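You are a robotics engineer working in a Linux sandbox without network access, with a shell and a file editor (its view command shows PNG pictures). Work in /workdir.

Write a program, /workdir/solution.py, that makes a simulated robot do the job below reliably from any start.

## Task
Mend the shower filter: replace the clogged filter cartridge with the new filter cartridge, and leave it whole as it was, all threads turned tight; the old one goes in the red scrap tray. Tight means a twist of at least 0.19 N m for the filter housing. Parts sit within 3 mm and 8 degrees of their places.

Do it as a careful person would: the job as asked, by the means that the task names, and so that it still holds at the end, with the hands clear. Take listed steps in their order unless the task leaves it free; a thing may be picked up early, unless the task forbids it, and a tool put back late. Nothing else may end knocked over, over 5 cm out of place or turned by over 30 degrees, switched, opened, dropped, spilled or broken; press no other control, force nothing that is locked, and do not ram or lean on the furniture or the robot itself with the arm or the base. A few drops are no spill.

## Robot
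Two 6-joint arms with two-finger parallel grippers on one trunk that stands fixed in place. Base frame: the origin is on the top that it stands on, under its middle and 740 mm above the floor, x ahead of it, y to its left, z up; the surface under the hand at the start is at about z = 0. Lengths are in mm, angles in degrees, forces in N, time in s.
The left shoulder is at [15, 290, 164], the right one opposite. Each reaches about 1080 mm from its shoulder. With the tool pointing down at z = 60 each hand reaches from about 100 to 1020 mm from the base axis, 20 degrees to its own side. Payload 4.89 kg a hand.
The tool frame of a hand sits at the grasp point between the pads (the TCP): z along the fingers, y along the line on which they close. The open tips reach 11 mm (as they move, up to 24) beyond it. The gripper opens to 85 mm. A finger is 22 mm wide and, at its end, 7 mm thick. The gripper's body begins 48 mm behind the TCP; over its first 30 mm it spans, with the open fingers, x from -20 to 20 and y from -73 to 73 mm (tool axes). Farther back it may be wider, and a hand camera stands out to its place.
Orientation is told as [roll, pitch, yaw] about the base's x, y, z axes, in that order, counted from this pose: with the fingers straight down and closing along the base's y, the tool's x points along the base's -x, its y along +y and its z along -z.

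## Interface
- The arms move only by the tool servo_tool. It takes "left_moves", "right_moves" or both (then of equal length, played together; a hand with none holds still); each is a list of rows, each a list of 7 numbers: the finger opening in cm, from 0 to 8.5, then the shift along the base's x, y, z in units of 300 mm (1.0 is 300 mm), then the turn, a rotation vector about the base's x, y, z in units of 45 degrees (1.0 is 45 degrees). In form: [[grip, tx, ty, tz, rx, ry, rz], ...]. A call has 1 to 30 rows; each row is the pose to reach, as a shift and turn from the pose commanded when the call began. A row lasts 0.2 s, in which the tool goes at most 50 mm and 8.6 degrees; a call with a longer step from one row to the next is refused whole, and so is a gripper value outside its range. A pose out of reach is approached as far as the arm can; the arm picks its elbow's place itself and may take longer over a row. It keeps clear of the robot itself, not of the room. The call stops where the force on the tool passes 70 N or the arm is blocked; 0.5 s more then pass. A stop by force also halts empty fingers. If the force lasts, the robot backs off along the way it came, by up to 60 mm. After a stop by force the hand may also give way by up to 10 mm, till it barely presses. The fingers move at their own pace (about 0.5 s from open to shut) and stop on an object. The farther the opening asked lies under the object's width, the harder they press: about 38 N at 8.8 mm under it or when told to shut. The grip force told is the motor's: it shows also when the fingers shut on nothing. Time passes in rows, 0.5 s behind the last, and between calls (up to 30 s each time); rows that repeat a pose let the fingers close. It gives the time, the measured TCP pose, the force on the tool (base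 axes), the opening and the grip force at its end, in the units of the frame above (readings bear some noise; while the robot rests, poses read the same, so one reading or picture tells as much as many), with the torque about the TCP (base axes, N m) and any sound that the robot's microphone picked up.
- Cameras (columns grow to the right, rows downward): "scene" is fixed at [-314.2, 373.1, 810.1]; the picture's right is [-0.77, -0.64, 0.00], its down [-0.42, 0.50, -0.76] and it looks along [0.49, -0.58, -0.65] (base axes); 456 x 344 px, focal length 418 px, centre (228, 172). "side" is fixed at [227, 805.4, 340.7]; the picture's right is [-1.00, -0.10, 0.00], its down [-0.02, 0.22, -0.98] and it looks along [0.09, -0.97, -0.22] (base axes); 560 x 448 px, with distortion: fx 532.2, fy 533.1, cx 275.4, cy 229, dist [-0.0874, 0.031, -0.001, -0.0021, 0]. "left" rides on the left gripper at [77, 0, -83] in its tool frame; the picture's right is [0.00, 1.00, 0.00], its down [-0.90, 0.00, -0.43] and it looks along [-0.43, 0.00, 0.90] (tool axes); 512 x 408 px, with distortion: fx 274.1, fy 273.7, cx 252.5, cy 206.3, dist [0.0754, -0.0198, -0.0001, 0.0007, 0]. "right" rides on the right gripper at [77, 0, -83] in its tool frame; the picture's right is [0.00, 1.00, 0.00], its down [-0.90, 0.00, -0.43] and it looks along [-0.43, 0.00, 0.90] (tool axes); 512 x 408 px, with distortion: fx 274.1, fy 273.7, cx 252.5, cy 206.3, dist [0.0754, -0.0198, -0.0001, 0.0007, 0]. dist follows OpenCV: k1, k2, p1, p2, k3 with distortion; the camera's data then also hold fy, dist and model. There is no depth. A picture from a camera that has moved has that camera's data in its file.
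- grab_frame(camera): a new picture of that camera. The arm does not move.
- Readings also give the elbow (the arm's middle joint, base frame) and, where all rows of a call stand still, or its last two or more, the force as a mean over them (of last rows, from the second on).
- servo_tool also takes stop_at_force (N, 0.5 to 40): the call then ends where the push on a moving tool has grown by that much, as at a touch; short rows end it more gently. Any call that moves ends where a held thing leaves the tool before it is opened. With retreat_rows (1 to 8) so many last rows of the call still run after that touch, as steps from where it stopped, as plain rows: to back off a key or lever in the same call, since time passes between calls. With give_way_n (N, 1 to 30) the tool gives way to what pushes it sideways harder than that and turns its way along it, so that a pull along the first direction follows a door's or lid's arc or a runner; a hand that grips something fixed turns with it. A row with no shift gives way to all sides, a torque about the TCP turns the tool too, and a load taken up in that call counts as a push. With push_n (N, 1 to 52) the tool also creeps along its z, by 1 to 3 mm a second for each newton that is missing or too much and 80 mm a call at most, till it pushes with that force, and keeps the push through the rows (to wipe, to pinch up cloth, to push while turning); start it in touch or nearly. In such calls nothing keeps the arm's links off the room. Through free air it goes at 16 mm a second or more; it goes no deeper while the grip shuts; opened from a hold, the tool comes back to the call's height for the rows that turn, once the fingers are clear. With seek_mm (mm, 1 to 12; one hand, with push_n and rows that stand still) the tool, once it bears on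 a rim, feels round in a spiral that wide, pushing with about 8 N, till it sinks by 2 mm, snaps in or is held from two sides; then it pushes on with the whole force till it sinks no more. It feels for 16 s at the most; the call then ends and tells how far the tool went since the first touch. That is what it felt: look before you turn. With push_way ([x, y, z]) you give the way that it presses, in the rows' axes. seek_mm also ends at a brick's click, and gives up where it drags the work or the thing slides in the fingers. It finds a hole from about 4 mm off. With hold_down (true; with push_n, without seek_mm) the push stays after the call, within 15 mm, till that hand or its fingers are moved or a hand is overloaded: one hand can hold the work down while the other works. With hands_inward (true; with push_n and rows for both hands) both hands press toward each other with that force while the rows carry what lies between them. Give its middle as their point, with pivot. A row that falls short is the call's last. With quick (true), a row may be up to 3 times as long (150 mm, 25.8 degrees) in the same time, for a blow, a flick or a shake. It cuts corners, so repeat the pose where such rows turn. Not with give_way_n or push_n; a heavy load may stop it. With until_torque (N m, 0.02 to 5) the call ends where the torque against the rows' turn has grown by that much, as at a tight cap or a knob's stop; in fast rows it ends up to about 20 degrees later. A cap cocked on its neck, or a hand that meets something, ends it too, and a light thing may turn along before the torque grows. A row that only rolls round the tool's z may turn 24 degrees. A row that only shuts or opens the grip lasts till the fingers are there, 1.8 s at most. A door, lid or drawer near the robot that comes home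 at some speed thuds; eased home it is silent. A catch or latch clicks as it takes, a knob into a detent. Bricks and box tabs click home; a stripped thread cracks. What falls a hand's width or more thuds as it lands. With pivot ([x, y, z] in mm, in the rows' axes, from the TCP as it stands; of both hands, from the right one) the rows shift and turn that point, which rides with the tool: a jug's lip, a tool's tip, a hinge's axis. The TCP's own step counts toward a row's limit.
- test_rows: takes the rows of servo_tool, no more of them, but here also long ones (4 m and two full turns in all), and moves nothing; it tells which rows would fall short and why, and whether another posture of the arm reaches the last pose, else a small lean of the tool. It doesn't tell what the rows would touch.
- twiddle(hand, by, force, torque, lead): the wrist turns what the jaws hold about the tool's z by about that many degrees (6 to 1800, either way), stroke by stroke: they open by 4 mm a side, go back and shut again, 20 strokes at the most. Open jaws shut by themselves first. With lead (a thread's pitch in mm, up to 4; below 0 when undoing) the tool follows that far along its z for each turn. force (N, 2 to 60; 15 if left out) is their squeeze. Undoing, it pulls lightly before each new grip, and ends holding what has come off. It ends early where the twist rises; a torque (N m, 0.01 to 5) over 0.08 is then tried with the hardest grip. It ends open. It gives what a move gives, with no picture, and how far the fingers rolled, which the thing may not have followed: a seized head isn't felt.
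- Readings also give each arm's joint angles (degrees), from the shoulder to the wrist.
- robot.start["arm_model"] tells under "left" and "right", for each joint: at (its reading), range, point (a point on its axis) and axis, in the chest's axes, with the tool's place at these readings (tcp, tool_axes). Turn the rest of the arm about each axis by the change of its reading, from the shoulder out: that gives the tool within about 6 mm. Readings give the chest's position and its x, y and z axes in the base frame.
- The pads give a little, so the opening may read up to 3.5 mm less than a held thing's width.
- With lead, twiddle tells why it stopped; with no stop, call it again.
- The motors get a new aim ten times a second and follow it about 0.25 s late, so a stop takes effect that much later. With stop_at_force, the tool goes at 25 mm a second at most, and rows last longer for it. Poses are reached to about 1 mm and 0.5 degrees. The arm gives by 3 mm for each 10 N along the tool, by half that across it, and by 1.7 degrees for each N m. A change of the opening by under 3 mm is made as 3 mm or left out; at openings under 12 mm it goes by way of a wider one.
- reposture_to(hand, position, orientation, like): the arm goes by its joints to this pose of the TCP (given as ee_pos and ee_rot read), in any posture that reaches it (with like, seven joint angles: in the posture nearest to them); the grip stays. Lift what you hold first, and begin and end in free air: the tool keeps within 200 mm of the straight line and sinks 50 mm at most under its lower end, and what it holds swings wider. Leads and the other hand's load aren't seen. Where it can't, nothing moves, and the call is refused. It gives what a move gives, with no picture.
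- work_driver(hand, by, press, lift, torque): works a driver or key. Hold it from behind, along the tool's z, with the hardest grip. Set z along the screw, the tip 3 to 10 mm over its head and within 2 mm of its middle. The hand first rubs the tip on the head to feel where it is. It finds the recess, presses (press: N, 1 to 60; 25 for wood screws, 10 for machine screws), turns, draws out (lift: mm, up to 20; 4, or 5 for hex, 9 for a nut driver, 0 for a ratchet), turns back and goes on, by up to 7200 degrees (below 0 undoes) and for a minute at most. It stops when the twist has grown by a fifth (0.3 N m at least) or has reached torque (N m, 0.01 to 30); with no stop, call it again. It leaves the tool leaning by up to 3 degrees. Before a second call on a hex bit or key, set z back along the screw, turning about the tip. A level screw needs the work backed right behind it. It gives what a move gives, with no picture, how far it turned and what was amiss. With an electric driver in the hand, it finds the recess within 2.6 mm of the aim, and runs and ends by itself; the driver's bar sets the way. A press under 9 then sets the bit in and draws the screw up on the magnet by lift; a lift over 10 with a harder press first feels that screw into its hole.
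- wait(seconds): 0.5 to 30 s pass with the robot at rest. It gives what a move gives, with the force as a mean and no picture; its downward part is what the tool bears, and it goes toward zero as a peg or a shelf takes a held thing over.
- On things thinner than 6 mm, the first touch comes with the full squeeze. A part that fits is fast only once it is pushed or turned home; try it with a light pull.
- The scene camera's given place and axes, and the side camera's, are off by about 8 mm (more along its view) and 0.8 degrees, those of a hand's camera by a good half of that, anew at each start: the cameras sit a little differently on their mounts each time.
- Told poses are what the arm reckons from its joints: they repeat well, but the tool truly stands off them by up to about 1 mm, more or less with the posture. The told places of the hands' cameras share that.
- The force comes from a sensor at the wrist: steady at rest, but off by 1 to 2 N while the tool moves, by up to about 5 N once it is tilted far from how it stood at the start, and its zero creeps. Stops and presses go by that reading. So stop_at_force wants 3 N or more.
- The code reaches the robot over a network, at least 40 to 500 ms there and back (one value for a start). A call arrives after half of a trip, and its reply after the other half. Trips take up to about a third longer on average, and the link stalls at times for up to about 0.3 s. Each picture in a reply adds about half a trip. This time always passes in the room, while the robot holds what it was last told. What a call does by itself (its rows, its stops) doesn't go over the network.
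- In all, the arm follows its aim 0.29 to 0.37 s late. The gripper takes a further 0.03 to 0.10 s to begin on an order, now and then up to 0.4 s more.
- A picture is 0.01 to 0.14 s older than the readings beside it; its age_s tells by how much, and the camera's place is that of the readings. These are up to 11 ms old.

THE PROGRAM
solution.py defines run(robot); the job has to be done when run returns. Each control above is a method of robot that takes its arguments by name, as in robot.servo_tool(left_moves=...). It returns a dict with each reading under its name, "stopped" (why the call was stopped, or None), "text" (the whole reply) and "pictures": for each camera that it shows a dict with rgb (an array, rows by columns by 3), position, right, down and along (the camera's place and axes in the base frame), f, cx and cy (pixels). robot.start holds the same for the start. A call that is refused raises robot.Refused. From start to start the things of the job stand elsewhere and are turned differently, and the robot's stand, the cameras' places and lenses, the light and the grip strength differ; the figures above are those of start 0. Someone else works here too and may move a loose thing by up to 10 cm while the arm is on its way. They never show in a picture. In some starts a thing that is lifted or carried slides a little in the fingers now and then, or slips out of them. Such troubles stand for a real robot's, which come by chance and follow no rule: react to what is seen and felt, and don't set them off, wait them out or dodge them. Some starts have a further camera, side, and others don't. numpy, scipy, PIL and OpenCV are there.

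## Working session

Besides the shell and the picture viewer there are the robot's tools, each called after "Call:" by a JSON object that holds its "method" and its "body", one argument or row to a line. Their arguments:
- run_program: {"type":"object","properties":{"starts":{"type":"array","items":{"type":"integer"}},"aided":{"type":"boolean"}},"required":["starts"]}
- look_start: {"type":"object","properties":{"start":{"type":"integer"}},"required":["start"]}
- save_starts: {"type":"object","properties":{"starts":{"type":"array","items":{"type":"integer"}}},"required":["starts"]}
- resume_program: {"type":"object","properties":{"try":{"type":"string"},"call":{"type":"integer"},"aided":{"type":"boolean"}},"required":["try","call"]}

Start 0 reads:
clock: 0.0
left_ee_pos: [550.3, 107.7, 304.7]
left_ee_rot: [0.0, 0.0, 0.0]
left_wrist_force: [0.0, 0.0, 0.0]
left_moment: [0.0, 0.0, 0.0]
left_opening: 85.2
left_grasp_force: 0.0
left_joint angles: [19.2, 10.2, 0.0, 85.0, 95.2, 90.0, 19.2]
left_elbow: [128.9, 388.9, 581.9]
right_ee_pos: [600.8, -511.1, 292.2]
right_ee_rot: [0.0, 0.0, 0.0]
right_wrist_force: [0.0, 0.0, 0.0]
right_moment: [0.0, 0.0, 0.0]
right_opening: 85.2
right_grasp_force: 0.1
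right_joint angles: [-23.8, 5.8, 0.0, 91.9, 97.8, 90.0, -23.7]
right_elbow: [101.9, -430.9, 587.0]
chest position: [0.1, 0.1, 163.9]
chest axes: [[1.0, 0.0004, 0.0], [-0.0004, 1.0, 0.0], [0.0, 0.0, 1.0]]
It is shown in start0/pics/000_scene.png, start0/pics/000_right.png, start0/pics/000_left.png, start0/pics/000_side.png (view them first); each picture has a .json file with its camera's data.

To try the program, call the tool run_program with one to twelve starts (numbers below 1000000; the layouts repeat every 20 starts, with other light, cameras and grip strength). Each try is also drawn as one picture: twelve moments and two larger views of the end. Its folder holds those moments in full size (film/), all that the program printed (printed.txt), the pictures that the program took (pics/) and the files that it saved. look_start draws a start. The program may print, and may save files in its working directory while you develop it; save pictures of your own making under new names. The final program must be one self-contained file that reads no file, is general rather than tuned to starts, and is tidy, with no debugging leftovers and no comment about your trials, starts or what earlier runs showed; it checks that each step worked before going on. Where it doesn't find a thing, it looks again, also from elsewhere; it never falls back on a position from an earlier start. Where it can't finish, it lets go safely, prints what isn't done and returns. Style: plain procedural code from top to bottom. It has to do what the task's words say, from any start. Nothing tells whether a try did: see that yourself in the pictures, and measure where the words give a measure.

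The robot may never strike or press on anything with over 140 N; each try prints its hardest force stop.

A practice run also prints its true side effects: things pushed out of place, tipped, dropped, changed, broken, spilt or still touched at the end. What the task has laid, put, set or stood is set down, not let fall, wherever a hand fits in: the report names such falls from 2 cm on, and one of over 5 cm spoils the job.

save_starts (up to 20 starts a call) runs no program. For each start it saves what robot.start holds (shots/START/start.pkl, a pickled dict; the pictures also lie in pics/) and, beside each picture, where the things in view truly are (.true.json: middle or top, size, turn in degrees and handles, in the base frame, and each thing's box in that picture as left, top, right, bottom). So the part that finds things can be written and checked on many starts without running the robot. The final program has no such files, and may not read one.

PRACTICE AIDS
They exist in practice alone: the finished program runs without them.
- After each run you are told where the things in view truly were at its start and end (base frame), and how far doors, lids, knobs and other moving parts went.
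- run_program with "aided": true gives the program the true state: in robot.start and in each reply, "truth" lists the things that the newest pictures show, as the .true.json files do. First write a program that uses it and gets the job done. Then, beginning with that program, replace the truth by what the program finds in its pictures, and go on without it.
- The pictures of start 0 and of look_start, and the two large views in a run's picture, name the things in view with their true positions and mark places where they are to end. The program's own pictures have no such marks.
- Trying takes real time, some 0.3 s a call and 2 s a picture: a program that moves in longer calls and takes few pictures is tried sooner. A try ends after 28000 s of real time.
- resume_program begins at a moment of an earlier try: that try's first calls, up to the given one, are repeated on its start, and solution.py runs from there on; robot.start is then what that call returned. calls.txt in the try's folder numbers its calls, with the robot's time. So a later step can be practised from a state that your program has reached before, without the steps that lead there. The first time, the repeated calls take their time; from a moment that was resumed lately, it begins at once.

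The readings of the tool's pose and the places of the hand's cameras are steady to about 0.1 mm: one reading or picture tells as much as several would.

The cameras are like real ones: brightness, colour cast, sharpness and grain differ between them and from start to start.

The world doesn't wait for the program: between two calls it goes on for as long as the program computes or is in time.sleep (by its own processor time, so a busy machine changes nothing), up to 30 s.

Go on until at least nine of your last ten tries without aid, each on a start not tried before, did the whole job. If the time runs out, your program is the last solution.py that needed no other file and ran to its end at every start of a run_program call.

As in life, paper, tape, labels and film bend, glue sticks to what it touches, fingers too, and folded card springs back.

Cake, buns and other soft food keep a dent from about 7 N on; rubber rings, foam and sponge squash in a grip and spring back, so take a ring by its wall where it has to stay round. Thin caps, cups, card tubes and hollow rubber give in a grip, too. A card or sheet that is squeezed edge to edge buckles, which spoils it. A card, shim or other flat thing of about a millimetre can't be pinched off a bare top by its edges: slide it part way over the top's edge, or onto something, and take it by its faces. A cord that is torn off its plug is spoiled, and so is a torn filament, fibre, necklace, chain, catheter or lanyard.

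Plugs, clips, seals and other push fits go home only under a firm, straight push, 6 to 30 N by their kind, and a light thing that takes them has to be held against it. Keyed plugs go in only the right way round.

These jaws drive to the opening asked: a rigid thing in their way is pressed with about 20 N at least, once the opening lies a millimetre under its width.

```bash
cd /workdir; ls -laR . | head -50; for f in start0/pics/*.json; do echo $f; cat $f; echo; done; nproc; free -g; python3 -V
```

```text
.:
total 16
drwxr-xr-x  4 agent agent 4096 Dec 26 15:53 .
drwxr-xr-x 22 root  root  4096 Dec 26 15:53 ..
drwxr-xr-x  2 agent agent 4096 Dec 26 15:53 pics
drwxr-xr-x  3 agent agent 4096 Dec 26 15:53 start0

./pics:
total 8
drwxr-xr-x 2 agent agent 4096 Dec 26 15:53 .
drwxr-xr-x 4 agent agent 4096 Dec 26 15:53 ..

./start0:
total 12
drwxr-xr-x 3 agent agent 4096 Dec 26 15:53 .
drwxr-xr-x 4 agent agent 4096 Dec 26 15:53 ..
drwxr-xr-x 2 agent agent 4096 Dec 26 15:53 pics

./start0/pics:
total 1064
drwxr-xr-x 2 agent agent   4096 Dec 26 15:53 .
drwxr-xr-x 3 agent agent   4096 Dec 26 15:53 ..
-rw-r--r-- 1 agent agent    271 Jan  1  1970 000_left.json
-rw-r--r-- 1 agent agent 258307 Jan  1  1970 000_left.png
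-rw-r--r-- 1 agent agent    272 Jan  1  1970 000_right.json
-rw-r--r-- 1 agent agent 252786 Jan  1  1970 000_right.png
-rw-r--r-- 1 agent agent    195 Jan  1  1970 000_scene.json
-rw-r--r-- 1 agent agent 237588 Jan  1  1970 000_scene.png
-rw-r--r-- 1 agent agent    273 Jan  1  1970 000_side.json
-rw-r--r-- 1 agent agent 305772 Jan  1  1970 000_side.png
start0/pics/000_left.json
{"position": [473.7, 107.9, 387.9], "right": [-0.0018, 1.0, -0.0003], "down": [0.9028, 0.0017, 0.4299], "along": [0.4299, 0.0005, -0.9028], "f": 274.1, "cx": 252.5, "cy": 206.3, "fy": 273.7, "dist": [0.0754, -0.0198, -0.0001, 0.0007, 0], "model": "radial", "age_s": 0.03}
start0/pics/000_right.json
{"position": [523.3, -511.7, 374.8], "right": [-0.0013, 1.0, 0.0001], "down": [0.9028, 0.0011, 0.4301], "along": [0.4301, 0.0006, -0.9028], "f": 274.1, "cx": 252.5, "cy": 206.3, "fy": 273.7, "dist": [0.0754, -0.0198, -0.0001, 0.0007, 0], "model": "radial", "age_s": 0.027}
start0/pics/000_scene.json
{"position": [-314.2, 373.1, 810.1], "right": [-0.7652, -0.6438, 0.0], "down": [-0.4189, 0.4979, -0.7593], "along": [0.4889, -0.581, -0.6507], "f": 418.5, "cx": 228.0, "cy": 172.0, "age_s": 0.07}
start0/pics/000_side.json
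{"position": [227.0, 805.4, 340.7], "right": [-0.9953, -0.0968, 0.0], "down": [-0.0213, 0.2188, -0.9755], "along": [0.0944, -0.971, -0.2198], "f": 532.2, "cx": 275.4, "cy": 229.0, "fy": 533.1, "dist": [-0.0874, 0.031, -0.001, -0.0021, 0], "model": "radial", "age_s": 0.108}
2
               total        used        free      shared  buff/cache   available
Mem:               3           0           3           0           0           3
Swap:              0           0           0
Python 3.13.15
```

View /workdir/start0/pics/000_scene.png

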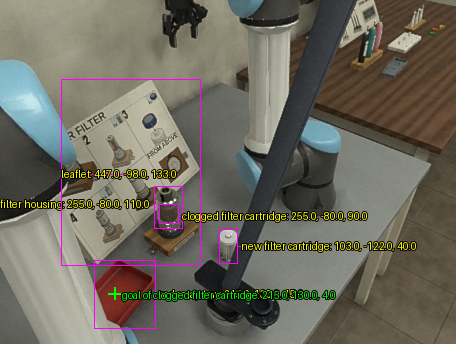

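View /workdir/start0/pics/000_right.png

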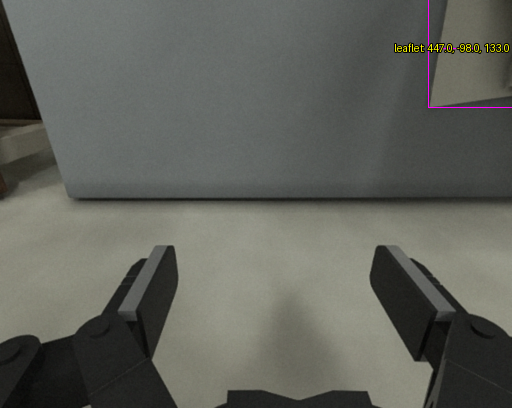

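View /workdir/start0/pics/000_left.png

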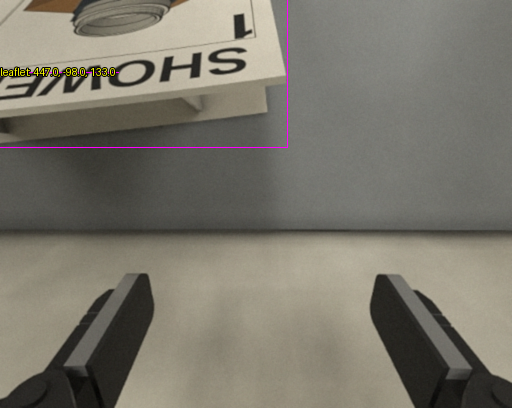

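View /workdir/start0/pics/000_side.png

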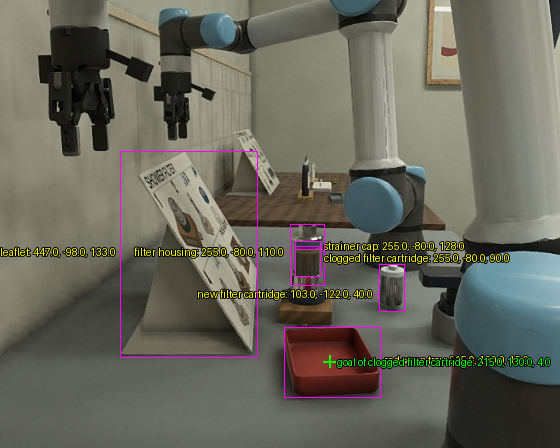

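Call:
{"method": "save_starts", "body": {
  "starts": [0,1,2,3,4,5,6,7,8,9,10,11,12,13,14,15,16,17,18,19]
}}

```text
shots/0: start.pkl, pics/000_scene.true.json, pics/000_right.true.json, pics/000_left.true.json, pics/000_side.true.json
shots/1: start.pkl, pics/000_scene.true.json, pics/000_right.true.json, pics/000_left.true.json, pics/000_side.true.json
shots/2: start.pkl, pics/000_scene.true.json, pics/000_right.true.json, pics/000_left.true.json, pics/000_side.true.json
shots/3: start.pkl, pics/000_scene.true.json, pics/000_right.true.json, pics/000_left.true.json, pics/000_side.true.json
shots/4: start.pkl, pics/000_scene.true.json, pics/000_right.true.json, pics/000_left.true.json, pics/000_side.true.json
shots/5: start.pkl, pics/000_scene.true.json, pics/000_right.true.json, pics/000_left.true.json, pics/000_side.true.json
shots/6: start.pkl, pics/000_scene.true.json, pics/000_right.true.json, pics/000_left.true.json, pics/000_side.true.json
shots/7: start.pkl, pics/000_scene.true.json, pics/000_right.true.json, pics/000_left.true.json, pics/000_side.true.json
shots/8: start.pkl, pics/000_scene.true.json, pics/000_right.true.json, pics/000_left.true.json, pics/000_side.true.json
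shots/9: start.pkl, pics/000_scene.true.json, pics/000_right.true.json, pics/000_left.true.json, pics/000_side.true.json
shots/10: start.pkl, pics/000_scene.true.json, pics/000_right.true.json, pics/000_left.true.json, pics/000_side.true.json
shots/11: start.pkl, pics/000_scene.true.json, pics/000_right.true.json, pics/000_left.true.json, pics/000_side.true.json
shots/12: start.pkl, pics/000_scene.true.json, pics/000_right.true.json, pics/000_left.true.json, pics/000_side.true.json
shots/13: start.pkl, pics/000_scene.true.json, pics/000_right.true.json, pics/000_left.true.json, pics/000_side.true.json
shots/14: start.pkl, pics/000_scene.true.json, pics/000_right.true.json, pics/000_left.true.json, pics/000_side.true.json
shots/15: start.pkl, pics/000_scene.true.json, pics/000_right.true.json, pics/000_left.true.json, pics/000_side.true.json
shots/16: start.pkl, pics/000_scene.true.json, pics/000_right.true.json, pics/000_left.true.json, pics/000_side.true.json
shots/17: start.pkl, pics/000_scene.true.json, pics/000_right.true.json, pics/000_left.true.json, pics/000_side.true.json
shots/18: start.pkl, pics/000_scene.true.json, pics/000_right.true.json, pics/000_left.true.json, pics/000_side.true.json
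shots/19: start.pkl, pics/000_scene.true.json, pics/000_right.true.json, pics/000_left.true.json, pics/000_side.true.json
```

```bash
cd /workdir; ls shots/0 shots/0/pics; cat shots/0/pics/000_scene.true.json; echo; cat shots/0/pics/000_side.true.json; python3 -c "
import pickle
s=pickle.load(open('shots/0/start.pkl','rb'))
for k,v in s.items():
    if k=='pictures':
        for c,p in v.items(): print(c,{a:(b.shape if a=='rgb' else b) for a,b in p.items()})
    else: print(k,repr(v))
"; pip list 2>/dev/null
```

```text
shots/0:
pics
start.pkl

shots/0/pics:
000_left.json
000_left.png
000_left.true.json
000_right.json
000_right.png
000_right.true.json
000_scene.json
000_scene.png
000_scene.true.json
000_side.json
000_side.png
000_side.true.json
{"time_s": 0.0, "things": [{"name": "new filter cartridge", "centre": [103.0, -122.0, 40.0], "size": [42.0, 42.0, 80.0], "yaw": 71.0, "tilt": 0, "foot_top_z": [0.0, 80.0], "box": [219, 229, 237, 263]}, {"name": "strainer cap", "centre": [255.0, -80.0, 128.0], "size": [42.0, 42.0, 13.0], "yaw": -90.0, "tilt": 0, "foot_top_z": [122.0, 135.0]}, {"name": "filter housing", "centre": [255.0, -80.0, 110.0], "size": [59.0, 58.0, 96.0], "yaw": -90.0, "tilt": 0, "foot_top_z": [62.0, 158.0], "box": [154, 186, 182, 228]}, {"name": "clogged filter cartridge", "centre": [255.0, -80.0, 90.0], "size": [42.0, 42.0, 80.0], "yaw": -90.0, "tilt": 0, "foot_top_z": [50.0, 130.0], "box": [159, 204, 178, 223]}, {"name": "scrap", "top": [215.0, 130.0, 4.0], "size": [144.0, 104.0], "yaw": -80.0}, {"name": "leaflet", "centre": [447.0, -98.0, 133.0], "size": [420.0, 193.0, 265.0], "yaw": -83.0, "tilt": 0, "foot_top_z": [0.0, 265.0], "box": [61, 79, 200, 265]}, {"name": "red scrap tray", "centre": [215.0, 130.0, 15.0], "size": [150.0, 110.0, 30.0], "yaw": -80.0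, "tilt": 0, "foot_top_z": [0.0, 30.0], "box": [94, 260, 155, 328]}]}
{"time_s": 0.0, "things": [{"name": "new filter cartridge", "centre": [103.0, -122.0, 40.0], "size": [42.0, 42.0, 80.0], "yaw": 71.0, "tilt": 0, "foot_top_z": [0.0, 80.0], "box": [379, 264, 404, 311]}, {"name": "strainer cap", "centre": [255.0, -80.0, 128.0], "size": [42.0, 42.0, 13.0], "yaw": -90.0, "tilt": 0, "foot_top_z": [122.0, 135.0], "box": [295, 241, 320, 249]}, {"name": "filter housing", "centre": [255.0, -80.0, 110.0], "size": [59.0, 58.0, 96.0], "yaw": -90.0, "tilt": 0, "foot_top_z": [62.0, 158.0], "box": [290, 224, 324, 285]}, {"name": "clogged filter cartridge", "centre": [255.0, -80.0, 90.0], "size": [42.0, 42.0, 80.0], "yaw": -90.0, "tilt": 0, "foot_top_z": [50.0, 130.0], "box": [295, 246, 320, 276]}, {"name": "scrap", "top": [215.0, 130.0, 4.0], "size": [144.0, 104.0], "yaw": -80.0}, {"name": "leaflet", "centre": [447.0, -98.0, 133.0], "size": [420.0, 193.0, 265.0], "yaw": -83.0, "tilt": 0, "foot_top_z": [0.0, 265.0], "box": [120, 151, 257, 357]}, {"name": "red scrap tray", "centre": [215.0, 130.0, 15.0], "size": [150.0, 110.0, 30.0], "yaw": -80.0, "tilt": 0, "foot_top_z": [0.0, 30.0], "box": [284, 327, 380, 397]}]}stopped None
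text 'clock: 0.0\nleft_ee_pos: [550.3, 107.7, 304.7]\nleft_ee_rot: [0.0, 0.0, 0.0]\nleft_wrist_force: [0.0, 0.0, 0.0]\nleft_moment: [0.0, 0.0, 0.0]\nleft_opening: 85.2\nleft_grasp_force: 0.0\nleft_joint angles: [19.2, 10.2, 0.0, 85.0, 95.2, 90.0, 19.2]\nleft_elbow: [128.9, 388.9, 581.9]\nright_ee_pos: [600.8, -511.1, 292.2]\nright_ee_rot: [0.0, 0.0, 0.0]\nright_wrist_force: [0.0, 0.0, 0.0]\nright_moment: [0.0, 0.0, 0.0]\nright_opening: 85.2\nright_grasp_force: 0.1\nright_joint angles: [-23.8, 5.8, 0.0, 91.9, 97.8, 90.0, -23.7]\nright_elbow: [101.9, -430.9, 587.0]\nchest position: [0.1, 0.1, 163.9]\nchest axes: [[1.0, 0.0004, 0.0], [-0.0004, 1.0, 0.0], [0.0, 0.0, 1.0]]'
clock 0.0
left_ee_pos [550.3, 107.7, 304.7]
left_ee_rot [0.0, 0.0, 0.0]
left_wrist_force [0.0, 0.0, 0.0]
left_moment [0.0, 0.0, 0.0]
left_opening 85.2
left_grasp_force 0.0
left_joint angles [19.2, 10.2, 0.0, 85.0, 95.2, 90.0, 19.2]
left_elbow [128.9, 388.9, 581.9]
right_ee_pos [600.8, -511.1, 292.2]
right_ee_rot [0.0, 0.0, 0.0]
right_wrist_force [0.0, 0.0, 0.0]
right_moment [0.0, 0.0, 0.0]
right_opening 85.2
right_grasp_force 0.1
right_joint angles [-23.8, 5.8, 0.0, 91.9, 97.8, 90.0, -23.7]
right_elbow [101.9, -430.9, 587.0]
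chest position [0.1, 0.1, 163.9]
chest axes [[1.0, 0.0004, 0.0], [-0.0004, 1.0, 0.0], [0.0, 0.0, 1.0]]
scene {'position': array([-314.2,  373.1,  810.1]), 'right': array([-0.7652, -0.6438,  0.    ]), 'down': array([-0.4189,  0.4979, -0.7593]), 'along': array([ 0.4889, -0.581 , -0.6507]), 'f': 418.5, 'cx': 228.0, 'cy': 172.0, 'age_s': 0.07, 'rgb': (344, 456, 3)}
right {'position': array([ 523.3, -511.7,  374.8]), 'right': array([-1.3e-03,  1.0e+00,  1.0e-04]), 'down': array([0.9028, 0.0011, 0.4301]), 'along': array([ 4.301e-01,  6.000e-04, -9.028e-01]), 'f': 274.1, 'cx': 252.5, 'cy': 206.3, 'fy': 273.7, 'dist': array([ 0.0754, -0.0198, -0.0001,  0.0007,  0.    ]), 'model': 'radial', 'age_s': 0.027, 'rgb': (408, 512, 3)}
left {'position': array([473.7, 107.9, 387.9]), 'right': array([-1.8e-03,  1.0e+00, -3.0e-04]), 'down': array([0.9028, 0.0017, 0.4299]), 'along': array([ 4.299e-01,  5.000e-04, -9.028e-01]), 'f': 274.1, 'cx': 252.5, 'cy': 206.3, 'fy': 273.7, 'dist': array([ 0.0754, -0.0198, -0.0001,  0.0007,  0.    ]), 'model': 'radial', 'age_s': 0.03, 'rgb': (408, 512, 3)}
side {'position': array([227. , 805.4, 340.7]), 'right': array([-0.9953, -0.0968,  0.    ]), 'down': array([-0.0213,  0.2188, -0.9755]), 'along': array([ 0.0944, -0.971 , -0.2198]), 'f': 532.2, 'cx': 275.4, 'cy': 229.0, 'fy': 533.1, 'dist': array([-0.0874,  0.031 , -0.001 , -0.0021,  0.    ]), 'model': 'radial', 'age_s': 0.108, 'rgb': (448, 560, 3)}
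arm_model {'left': {'at': [19.17, 10.2, 0.0, 85.02, 95.25, 89.97, 19.18], 'range': [[-170.0, 170.0], [-95.0, 112.0], [0.0, 0.0], [2.0, 164.0], [-66.0, 273.0], [-170.0, 170.0], [-175.0, 175.0]], 'point': [[60.0, 420.0, 0.0], [14.7, 289.7, 0.0], [14.7, 289.7, 0.0], [128.8, 388.7, 418.3], [497.5, 260.5, 382.7], [455.8, 140.5, 382.7], [550.3, 107.6, 282.7]], 'axis': [[0.0, 0.0, -1.0], [0.3284, 0.9445, 0.0], [0.0, 0.0, 0.0], [0.3284, 0.9445, 0.0], [-0.3284, -0.9445, 0.0], [0.9445, -0.3284, 0.0005], [-0.0003, 0.0007, 1.0]], 'slides': [False, False, False, False, False, False, False], 'tcp': [550.3, 107.5, 140.7], 'tool_axes': [[-1.0, -0.0002, -0.0003], [-0.0002, 1.0, -0.0007], [0.0003, -0.0007, -1.0]]}, 'right': {'at': [-23.75, 5.79, 0.0, 91.93, 97.77, 90.0, -23.75], 'range': [[-170.0, 170.0], [-95.0, 112.0], [0.0, 0.0], [2.0, 164.0], [-66.0, 273.0], [-170.0, 170.0], [-175.0, 175.0]], 'point': [[60.0, -420.0, 0.0], [115.6, -293.7, 0.0], [115.6, -293.7, 0.0], [102.1, -430.9, 422.9], [457.6, -587.3, 370.2], [508.8, -471.1, 370.2], [600.4, -511.4, 270.3]], 'axis': [[0.0, 0.0, 1.0], [0.4028, 0.9153, 0.0], [0.0, 0.0, 0.0], [0.4028, 0.9153, 0.0], [-0.4028, -0.9153, 0.0], [-0.9153, 0.4028, -0.0008], [0.0008, -0.0004, -1.0]], 'slides': [False, False, False, False, False, False, False], 'tcp': [600.5, -511.5, 128.2], 'tool_axes': [[-1.0, 0.0001, -0.0008], [0.0001, 1.0, -0.0004], [0.0008, -0.0004, -1.0]]}}
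```

```bash
cd /workdir; python3 -c "
import pickle, json, glob
for i in range(20):
    s=pickle.load(open(f'shots/{i}/start.pkl','rb'))
    th={}
    for f in glob.glob(f'shots/{i}/pics/*.true.json'):
        for t in json.load(open(f))['things']: th[t['name']]=t
    print(i,s['left_ee_pos'],s['left_ee_rot'],s['right_ee_pos'],s['right_ee_rot'],s['chest position'],list(s['pictures']), s['pictures']['scene']['position'])
    for n,t in th.items():
        print('    ',n,t.get('centre',t.get('top')),t['size'],t['yaw'],t.get('foot_top_z'))
"
python3 -c "
from PIL import Image
import numpy as np
for c in ['scene','side']:
  ims=[Image.open(f'/workdir/shots/{i}/pics/000_{c}.png').convert('RGB').resize((456,344)) for i in range(20)]
  W=Image.new('RGB',(456*4,344*5))
  for i,im in enumerate(ims): W.paste(im,((i%4)*456,(i//4)*344))
  W.save(f'/workdir/pics/all_{c}.png')
"
```

```text
0 [550.3, 107.7, 304.7] [0.0, 0.0, 0.0] [600.8, -511.1, 292.2] [0.0, 0.0, 0.0] [0.1, 0.1, 163.9] ['scene', 'right', 'left', 'side'] [-314.2  373.1  810.1]
     new filter cartridge [103.0, -122.0, 40.0] [42.0, 42.0, 80.0] 71.0 [0.0, 80.0]
     strainer cap [255.0, -80.0, 128.0] [42.0, 42.0, 13.0] -90.0 [122.0, 135.0]
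     filter housing [255.0, -80.0, 110.0] [59.0, 58.0, 96.0] -90.0 [62.0, 158.0]
     clogged filter cartridge [255.0, -80.0, 90.0] [42.0, 42.0, 80.0] -90.0 [50.0, 130.0]
     scrap [215.0, 130.0, 4.0] [144.0, 104.0] -80.0 None
     leaflet [447.0, -98.0, 133.0] [420.0, 193.0, 265.0] -83.0 [0.0, 265.0]
     red scrap tray [215.0, 130.0, 15.0] [150.0, 110.0, 30.0] -80.0 [0.0, 30.0]
1 [467.4, 84.8, 363.6] [0.0, 0.0, 0.1] [546.6, -519.6, 358.2] [0.0, 0.0, 0.0] [0.0, 0.2, 164.1] ['scene', 'right', 'left', 'side'] [155.2 407.3 954.5]
     new filter cartridge [409.0, -339.0, 40.0] [42.0, 42.0, 80.0] -44.0 [0.0, 80.0]
     strainer cap [305.0, -80.0, 128.0] [42.0, 42.0, 13.0] -90.0 [122.0, 135.0]
     filter housing [305.0, -80.0, 110.0] [59.0, 58.0, 96.0] -90.0 [62.0, 158.0]
     clogged filter cartridge [305.0, -80.0, 90.0] [42.0, 42.0, 80.0] -90.0 [50.0, 130.0]
     scrap [175.0, 117.0, 4.0] [144.0, 104.0] -61.0 None
     leaflet [544.0, 43.0, 133.0] [420.0, 193.0, 265.0] -103.0 [0.0, 265.0]
2 [438.1, 407.7, 311.3] [0.1, 0.1, 0.1] [473.7, -33.5, 391.6] [0.0, 0.2, 0.0] [0.2, -0.1, 164.2] ['scene', 'right', 'left', 'side'] [-187.  1018.3  805.4]
     new filter cartridge [319.0, -59.0, 40.0] [42.0, 42.0, 80.0] -44.0 [0.0, 80.0]
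     strainer cap [355.0, 70.0, 128.0] [42.0, 42.0, 13.0] -90.0 [122.0, 135.0]
     filter housing [355.0, 70.0, 110.0] [59.0, 58.0, 96.0] -90.0 [62.0, 158.0]
     clogged filter cartridge [355.0, 70.0, 90.0] [42.0, 42.0, 80.0] -90.0 [50.0, 130.0]
     scrap [304.0, 311.0, 4.0] [144.0, 104.0] -92.0 None
     red scrap tray [304.0, 311.0, 15.0] [150.0, 110.0, 30.0] -92.0 [0.0, 30.0]
     leaflet [625.0, 102.0, 133.0] [420.0, 193.0, 265.0] -83.0 [0.0, 265.0]
3 [506.1, 454.3, 390.2] [0.0, -0.2, -0.1] [556.4, -70.2, 359.1] [0.0, 0.0, 0.0] [-0.0, 0.0, 163.9] ['scene', 'right', 'left', 'side'] [-246.7 -328.9  744.7]
     new filter cartridge [271.0, -70.0, 40.0] [42.0, 42.0, 80.0] -120.0 [0.0, 80.0]
     strainer cap [305.0, 70.0, 128.0] [42.0, 42.0, 13.0] -90.0 [122.0, 135.0]
     filter housing [305.0, 70.0, 110.0] [59.0, 58.0, 96.0] -90.0 [62.0, 158.0]
     clogged filter cartridge [305.0, 70.0, 90.0] [42.0, 42.0, 80.0] -90.0 [50.0, 130.0]
     scrap [138.0, 242.0, 4.0] [144.0, 104.0] -71.0 None
     leaflet [548.0, 76.0, 133.0] [420.0, 193.0, 265.0] -108.0 [0.0, 265.0]
4 [526.8, 359.5, 299.6] [0.0, 0.0, 0.0] [546.9, -125.3, 343.6] [0.0, 0.0, 0.0] [-0.0, -0.2, 164.2] ['scene', 'right', 'left', 'side'] [-220.6 -287.4  867.6]
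     new filter cartridge [324.0, 75.0, 40.0] [42.0, 42.0, 80.0] -179.0 [0.0, 80.0]
     strainer cap [255.0, 20.0, 128.0] [42.0, 42.0, 13.0] -90.0 [122.0, 135.0]
     filter housing [255.0, 20.0, 110.0] [59.0, 58.0, 96.0] -90.0 [62.0, 158.0]
     clogged filter cartridge [255.0, 20.0, 90.0] [42.0, 42.0, 80.0] -90.0 [50.0, 130.0]
     scrap [102.0, 237.0, 4.0] [144.0, 104.0] -93.0 None
     leaflet [528.0, -33.0, 133.0] [420.0, 193.0, 265.0] -97.0 [0.0, 265.0]
5 [562.5, 279.8, 368.7] [0.1, -0.1, 0.0] [506.2, -241.9, 378.1] [0.0, 0.0, 0.0] [0.2, -0.0, 164.0] ['scene', 'right', 'left', 'side'] [ 134.5 -713.4  655.9]
     new filter cartridge [263.0, -197.0, 40.0] [42.0, 42.0, 80.0] -101.0 [0.0, 80.0]
     strainer cap [355.0, 20.0, 128.0] [42.0, 42.0, 13.0] -90.0 [122.0, 135.0]
     filter housing [355.0, 20.0, 110.0] [59.0, 58.0, 96.0] -90.0 [62.0, 158.0]
     clogged filter cartridge [355.0, 20.0, 90.0] [42.0, 42.0, 80.0] -90.0 [50.0, 130.0]
     scrap [211.0, 188.0, 4.0] [144.0, 104.0] -54.0 None
     leaflet [600.0, -66.0, 133.0] [420.0, 193.0, 265.0] -83.0 [0.0, 265.0]
6 [530.4, 182.8, 334.1] [0.0, 0.1, 0.0] [518.4, -215.8, 386.7] [0.0, -0.1, 0.0] [0.1, 0.1, 164.1] ['scene', 'right', 'left', 'side'] [ -143.8 -1221.2  1199.7]
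     new filter cartridge [268.0, 32.0, 40.0] [42.0, 42.0, 80.0] -94.0 [0.0, 80.0]
     strainer cap [305.0, -80.0, 128.0] [42.0, 42.0, 13.0] -90.0 [122.0, 135.0]
     filter housing [305.0, -80.0, 110.0] [59.0, 58.0, 96.0] -90.0 [62.0, 158.0]
     clogged filter cartridge [305.0, -80.0, 90.0] [42.0, 42.0, 80.0] -90.0 [50.0, 130.0]
     scrap [356.0, 186.0, 4.0] [144.0, 104.0] -84.0 None
     leaflet [544.0, -178.0, 133.0] [420.0, 193.0, 265.0] -72.0 [0.0, 265.0]
     red scrap tray [356.0, 186.0, 15.0] [150.0, 110.0, 30.0] -84.0 [0.0, 30.0]
7 [564.2, 224.3, 388.9] [-0.1, 0.0, 0.0] [509.2, -235.4, 360.5] [0.0, 0.0, 0.0] [-0.1, 0.1, 163.9] ['scene', 'right', 'left', 'side'] [-1.012e+02  3.000e-01  8.277e+02]
     new filter cartridge [179.0, -185.0, 40.0] [42.0, 42.0, 80.0] 2.0 [0.0, 80.0]
     strainer cap [255.0, 20.0, 128.0] [42.0, 42.0, 13.0] -90.0 [122.0, 135.0]
     filter housing [255.0, 20.0, 110.0] [59.0, 58.0, 96.0] -90.0 [62.0, 158.0]
     clogged filter cartridge [255.0, 20.0, 90.0] [42.0, 42.0, 80.0] -90.0 [50.0, 130.0]
     scrap [118.0, 149.0, 4.0] [144.0, 104.0] -103.0 None
     leaflet [441.0, 147.0, 133.0] [420.0, 193.0, 265.0] -83.0 [0.0, 265.0]
8 [539.2, 155.0, 328.8] [-0.1, 0.0, 0.0] [505.9, -242.6, 357.8] [0.0, 0.0, 0.0] [-0.1, 0.2, 164.1] ['scene', 'right', 'left', 'side'] [   8.7 -643.   622.8]
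     new filter cartridge [216.0, -157.0, 40.0] [42.0, 42.0, 80.0] -105.0 [0.0, 80.0]
     strainer cap [355.0, -30.0, 128.0] [42.0, 42.0, 13.0] -90.0 [122.0, 135.0]
     filter housing [355.0, -30.0, 110.0] [59.0, 58.0, 96.0] -90.0 [62.0, 158.0]
     clogged filter cartridge [355.0, -30.0, 90.0] [42.0, 42.0, 80.0] -90.0 [50.0, 130.0]
     scrap [347.0, 231.0, 4.0] [144.0, 104.0] -102.0 None
     leaflet [663.0, 77.0, 133.0] [420.0, 193.0, 265.0] -91.0 [0.0, 265.0]
     red scrap tray [347.0, 231.0, 15.0] [150.0, 110.0, 30.0] -102.0 [0.0, 30.0]
9 [523.6, 201.3, 394.2] [0.0, 0.1, 0.0] [503.1, -247.8, 397.5] [0.0, 0.0, 0.0] [0.1, -0.1, 164.1] ['scene', 'right', 'left', 'side'] [ 67.6 745.7 652.9]
     new filter cartridge [156.0, -261.0, 40.0] [42.0, 42.0, 80.0] -34.0 [0.0, 80.0]
     strainer cap [255.0, -30.0, 128.0] [42.0, 42.0, 13.0] -90.0 [122.0, 135.0]
     filter housing [255.0, -30.0, 110.0] [59.0, 58.0, 96.0] -90.0 [62.0, 158.0]
     clogged filter cartridge [255.0, -30.0, 90.0] [42.0, 42.0, 80.0] -90.0 [50.0, 130.0]
     scrap [136.0, 223.0, 4.0] [144.0, 104.0] -102.0 None
     leaflet [519.0, 7.0, 133.0] [420.0, 193.0, 265.0] -102.0 [0.0, 265.0]
10 [388.5, 0.8, 373.8] [0.0, 0.0, 0.0] [519.3, -603.1, 314.0] [0.0, 0.0, 0.1] [0.1, 0.0, 164.0] ['scene', 'right', 'left', 'side'] [470.3 541.1 692.2]
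     new filter cartridge [325.0, -220.0, 40.0] [42.0, 42.0, 80.0] 136.0 [0.0, 80.0]
     strainer cap [255.0, -130.0, 128.0] [42.0, 42.0, 13.0] -90.0 [122.0, 135.0]
     filter housing [255.0, -130.0, 110.0] [59.0, 58.0, 96.0] -90.0 [62.0, 158.0]
     clogged filter cartridge [255.0, -130.0, 90.0] [42.0, 42.0, 80.0] -90.0 [50.0, 130.0]
     scrap [182.0, 87.0, 4.0] [144.0, 104.0] -83.0 None
     leaflet [510.0, -124.0, 133.0] [420.0, 193.0, 265.0] -94.0 [0.0, 265.0]
     red scrap tray [182.0, 87.0, 15.0] [150.0, 110.0, 30.0] -83.0 [0.0, 30.0]
11 [556.5, 71.6, 319.4] [0.0, 0.0, 0.0] [550.6, -390.2, 307.6] [-0.2, 0.0, 0.1] [-0.1, -0.1, 164.0] ['scene', 'right', 'left', 'side'] [   9.6 -766.3  638.5]
     new filter cartridge [361.0, -240.0, 40.0] [42.0, 42.0, 80.0] 120.0 [0.0, 80.0]
     strainer cap [355.0, -80.0, 128.0] [42.0, 42.0, 13.0] -90.0 [122.0, 135.0]
     filter housing [355.0, -80.0, 110.0] [59.0, 58.0, 96.0] -90.0 [62.0, 158.0]
     clogged filter cartridge [355.0, -80.0, 90.0] [42.0, 42.0, 80.0] -90.0 [50.0, 130.0]
     scrap [263.0, 190.0, 4.0] [144.0, 104.0] -75.0 None
     leaflet [603.0, -47.0, 133.0] [420.0, 193.0, 265.0] -78.0 [0.0, 265.0]
     red scrap tray [263.0, 190.0, 15.0] [150.0, 110.0, 30.0] -75.0 [0.0, 30.0]
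12 [554.4, 85.0, 322.8] [0.0, 0.0, 0.0] [617.7, -442.7, 361.9] [0.0, 0.1, 0.0] [0.1, -0.1, 164.1] ['scene', 'right', 'left', 'side'] [ 186.8 -880.6  681.7]
     new filter cartridge [338.0, -191.0, 40.0] [42.0, 42.0, 80.0] -46.0 [0.0, 80.0]
     strainer cap [255.0, -80.0, 128.0] [42.0, 42.0, 13.0] -90.0 [122.0, 135.0]
     filter housing [255.0, -80.0, 110.0] [59.0, 58.0, 96.0] -90.0 [62.0, 158.0]
     clogged filter cartridge [255.0, -80.0, 90.0] [42.0, 42.0, 80.0] -90.0 [50.0, 130.0]
     scrap [339.0, 195.0, 4.0] [144.0, 104.0] -57.0 None
     leaflet [532.0, -188.0, 133.0] [420.0, 193.0, 265.0] -94.0 [0.0, 265.0]
     red scrap tray [339.0, 195.0, 15.0] [150.0, 110.0, 30.0] -57.0 [0.0, 30.0]
13 [508.9, 236.4, 353.5] [0.0, 0.0, 0.0] [487.8, -277.9, 313.6] [0.0, -0.1, 0.0] [-0.0, -0.2, 163.9] ['scene', 'right', 'left', 'side'] [-73.9 127.4 971.2]
     new filter cartridge [348.0, -161.0, 40.0] [42.0, 42.0, 80.0] -180.0 [0.0, 80.0]
     strainer cap [205.0, -30.0, 128.0] [42.0, 42.0, 13.0] -90.0 [122.0, 135.0]
     filter housing [205.0, -30.0, 110.0] [59.0, 58.0, 96.0] -90.0 [62.0, 158.0]
     clogged filter cartridge [205.0, -30.0, 90.0] [42.0, 42.0, 80.0] -90.0 [50.0, 130.0]
     scrap [299.0, 189.0, 4.0] [144.0, 104.0] -77.0 None
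     leaflet [509.0, -65.0, 133.0] [420.0, 193.0, 265.0] -85.0 [0.0, 265.0]
     red scrap tray [299.0, 189.0, 15.0] [150.0, 110.0, 30.0] -77.0 [0.0, 30.0]
14 [387.9, -22.9, 347.6] [-0.1, -0.1, -0.1] [419.8, -582.3, 376.3] [-0.1, -0.1, 0.0] [-0.1, 0.1, 164.2] ['scene', 'right', 'left', 'side'] [-110.9  208.4  927.6]
     new filter cartridge [147.0, -218.0, 40.0] [42.0, 42.0, 80.0] -174.0 [0.0, 80.0]
     strainer cap [255.0, -130.0, 128.0] [42.0, 42.0, 13.0] -90.0 [122.0, 135.0]
     filter housing [255.0, -130.0, 110.0] [59.0, 58.0, 96.0] -90.0 [62.0, 158.0]
     clogged filter cartridge [255.0, -130.0, 90.0] [42.0, 42.0, 80.0] -90.0 [50.0, 130.0]
     scrap [144.0, 9.0, 4.0] [144.0, 104.0] -95.0 None
     leaflet [467.0, -114.0, 133.0] [420.0, 193.0, 265.0] -78.0 [0.0, 265.0]
     red scrap tray [144.0, 9.0, 15.0] [150.0, 110.0, 30.0] -95.0 [0.0, 30.0]
15 [539.0, 156.8, 368.5] [0.0, 0.0, 0.1] [571.8, -345.2, 310.8] [0.0, 0.0, 0.0] [-0.1, 0.1, 164.0] ['scene', 'right', 'left', 'side'] [274.4 702.7 730.3]
     new filter cartridge [180.0, -207.0, 40.0] [42.0, 42.0, 80.0] -86.0 [0.0, 80.0]
     strainer cap [305.0, -30.0, 128.0] [42.0, 42.0, 13.0] -90.0 [122.0, 135.0]
     filter housing [305.0, -30.0, 110.0] [59.0, 58.0, 96.0] -90.0 [62.0, 158.0]
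     clogged filter cartridge [305.0, -30.0, 90.0] [42.0, 42.0, 80.0] -90.0 [50.0, 130.0]
     scrap [245.0, 203.0, 4.0] [144.0, 104.0] -124.0 None
     leaflet [537.0, -127.0, 133.0] [420.0, 193.0, 265.0] -110.0 [0.0, 265.0]
16 [555.3, 80.9, 359.1] [0.0, 0.0, 0.0] [482.2, -362.9, 395.4] [0.0, 0.0, 0.0] [0.1, 0.2, 163.9] ['scene', 'right', 'left', 'side'] [-431.8  504.   974.1]
     new filter cartridge [217.0, -175.0, 40.0] [42.0, 42.0, 80.0] 130.0 [0.0, 80.0]
     strainer cap [305.0, -80.0, 128.0] [42.0, 42.0, 13.0] -90.0 [122.0, 135.0]
     filter housing [305.0, -80.0, 110.0] [59.0, 58.0, 96.0] -90.0 [62.0, 158.0]
     clogged filter cartridge [305.0, -80.0, 90.0] [42.0, 42.0, 80.0] -90.0 [50.0, 130.0]
     scrap [224.0, 102.0, 4.0] [144.0, 104.0] -48.0 None
     leaflet [475.0, -103.0, 133.0] [420.0, 193.0, 265.0] -85.0 [0.0, 265.0]
17 [562.6, 299.9, 336.1] [0.0, -0.1, 0.0] [527.3, -190.3, 336.8] [0.1, 0.0, 0.0] [-0.2, -0.0, 164.0] ['scene', 'right', 'left', 'side'] [ 134.  -424.4  886.2]
     new filter cartridge [366.0, -94.0, 40.0] [42.0, 42.0, 80.0] -111.0 [0.0, 80.0]
     strainer cap [355.0, 20.0, 128.0] [42.0, 42.0, 13.0] -90.0 [122.0, 135.0]
     filter housing [355.0, 20.0, 110.0] [59.0, 58.0, 96.0] -90.0 [62.0, 158.0]
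     clogged filter cartridge [355.0, 20.0, 90.0] [42.0, 42.0, 80.0] -90.0 [50.0, 130.0]
     scrap [226.0, 148.0, 4.0] [144.0, 104.0] -111.0 None
     leaflet [594.0, 132.0, 133.0] [420.0, 193.0, 265.0] -95.0 [0.0, 265.0]
18 [488.7, 385.1, 347.8] [0.0, 0.0, 0.0] [472.0, -50.2, 394.8] [0.0, 0.0, 0.0] [-0.2, -0.1, 164.1] ['scene', 'right', 'left', 'side'] [235.1 813.5 727.4]
     new filter cartridge [450.0, 16.0, 40.0] [42.0, 42.0, 80.0] -56.0 [0.0, 80.0]
     strainer cap [355.0, 70.0, 128.0] [42.0, 42.0, 13.0] -90.0 [122.0, 135.0]
     filter housing [355.0, 70.0, 110.0] [59.0, 58.0, 96.0] -90.0 [62.0, 158.0]
     clogged filter cartridge [355.0, 70.0, 90.0] [42.0, 42.0, 80.0] -90.0 [50.0, 130.0]
     scrap [189.0, 197.0, 4.0] [144.0, 104.0] -76.0 None
     leaflet [639.0, 167.0, 133.0] [420.0, 193.0, 265.0] -102.0 [0.0, 265.0]
19 [541.9, 145.8, 324.5] [0.1, 0.1, 0.3] [570.2, -353.4, 372.6] [0.0, 0.0, 0.0] [0.0, -0.1, 164.1] ['scene', 'right', 'left', 'side'] [  192.6 -1071.3   943.4]
     new filter cartridge [186.0, -142.0, 40.0] [42.0, 42.0, 80.0] 87.0 [0.0, 80.0]
     strainer cap [305.0, -80.0, 128.0] [42.0, 42.0, 13.0] -90.0 [122.0, 135.0]
     filter housing [305.0, -80.0, 110.0] [59.0, 58.0, 96.0] -90.0 [62.0, 158.0]
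     clogged filter cartridge [305.0, -80.0, 90.0] [42.0, 42.0, 80.0] -90.0 [50.0, 130.0]
     scrap [284.0, 118.0, 4.0] [144.0, 104.0] -66.0 None
     leaflet [537.0, 40.0, 133.0] [420.0, 193.0, 265.0] -102.0 [0.0, 265.0]
     red scrap tray [284.0, 118.0, 15.0] [150.0, 110.0, 30.0] -66.0 [0.0, 30.0]
```

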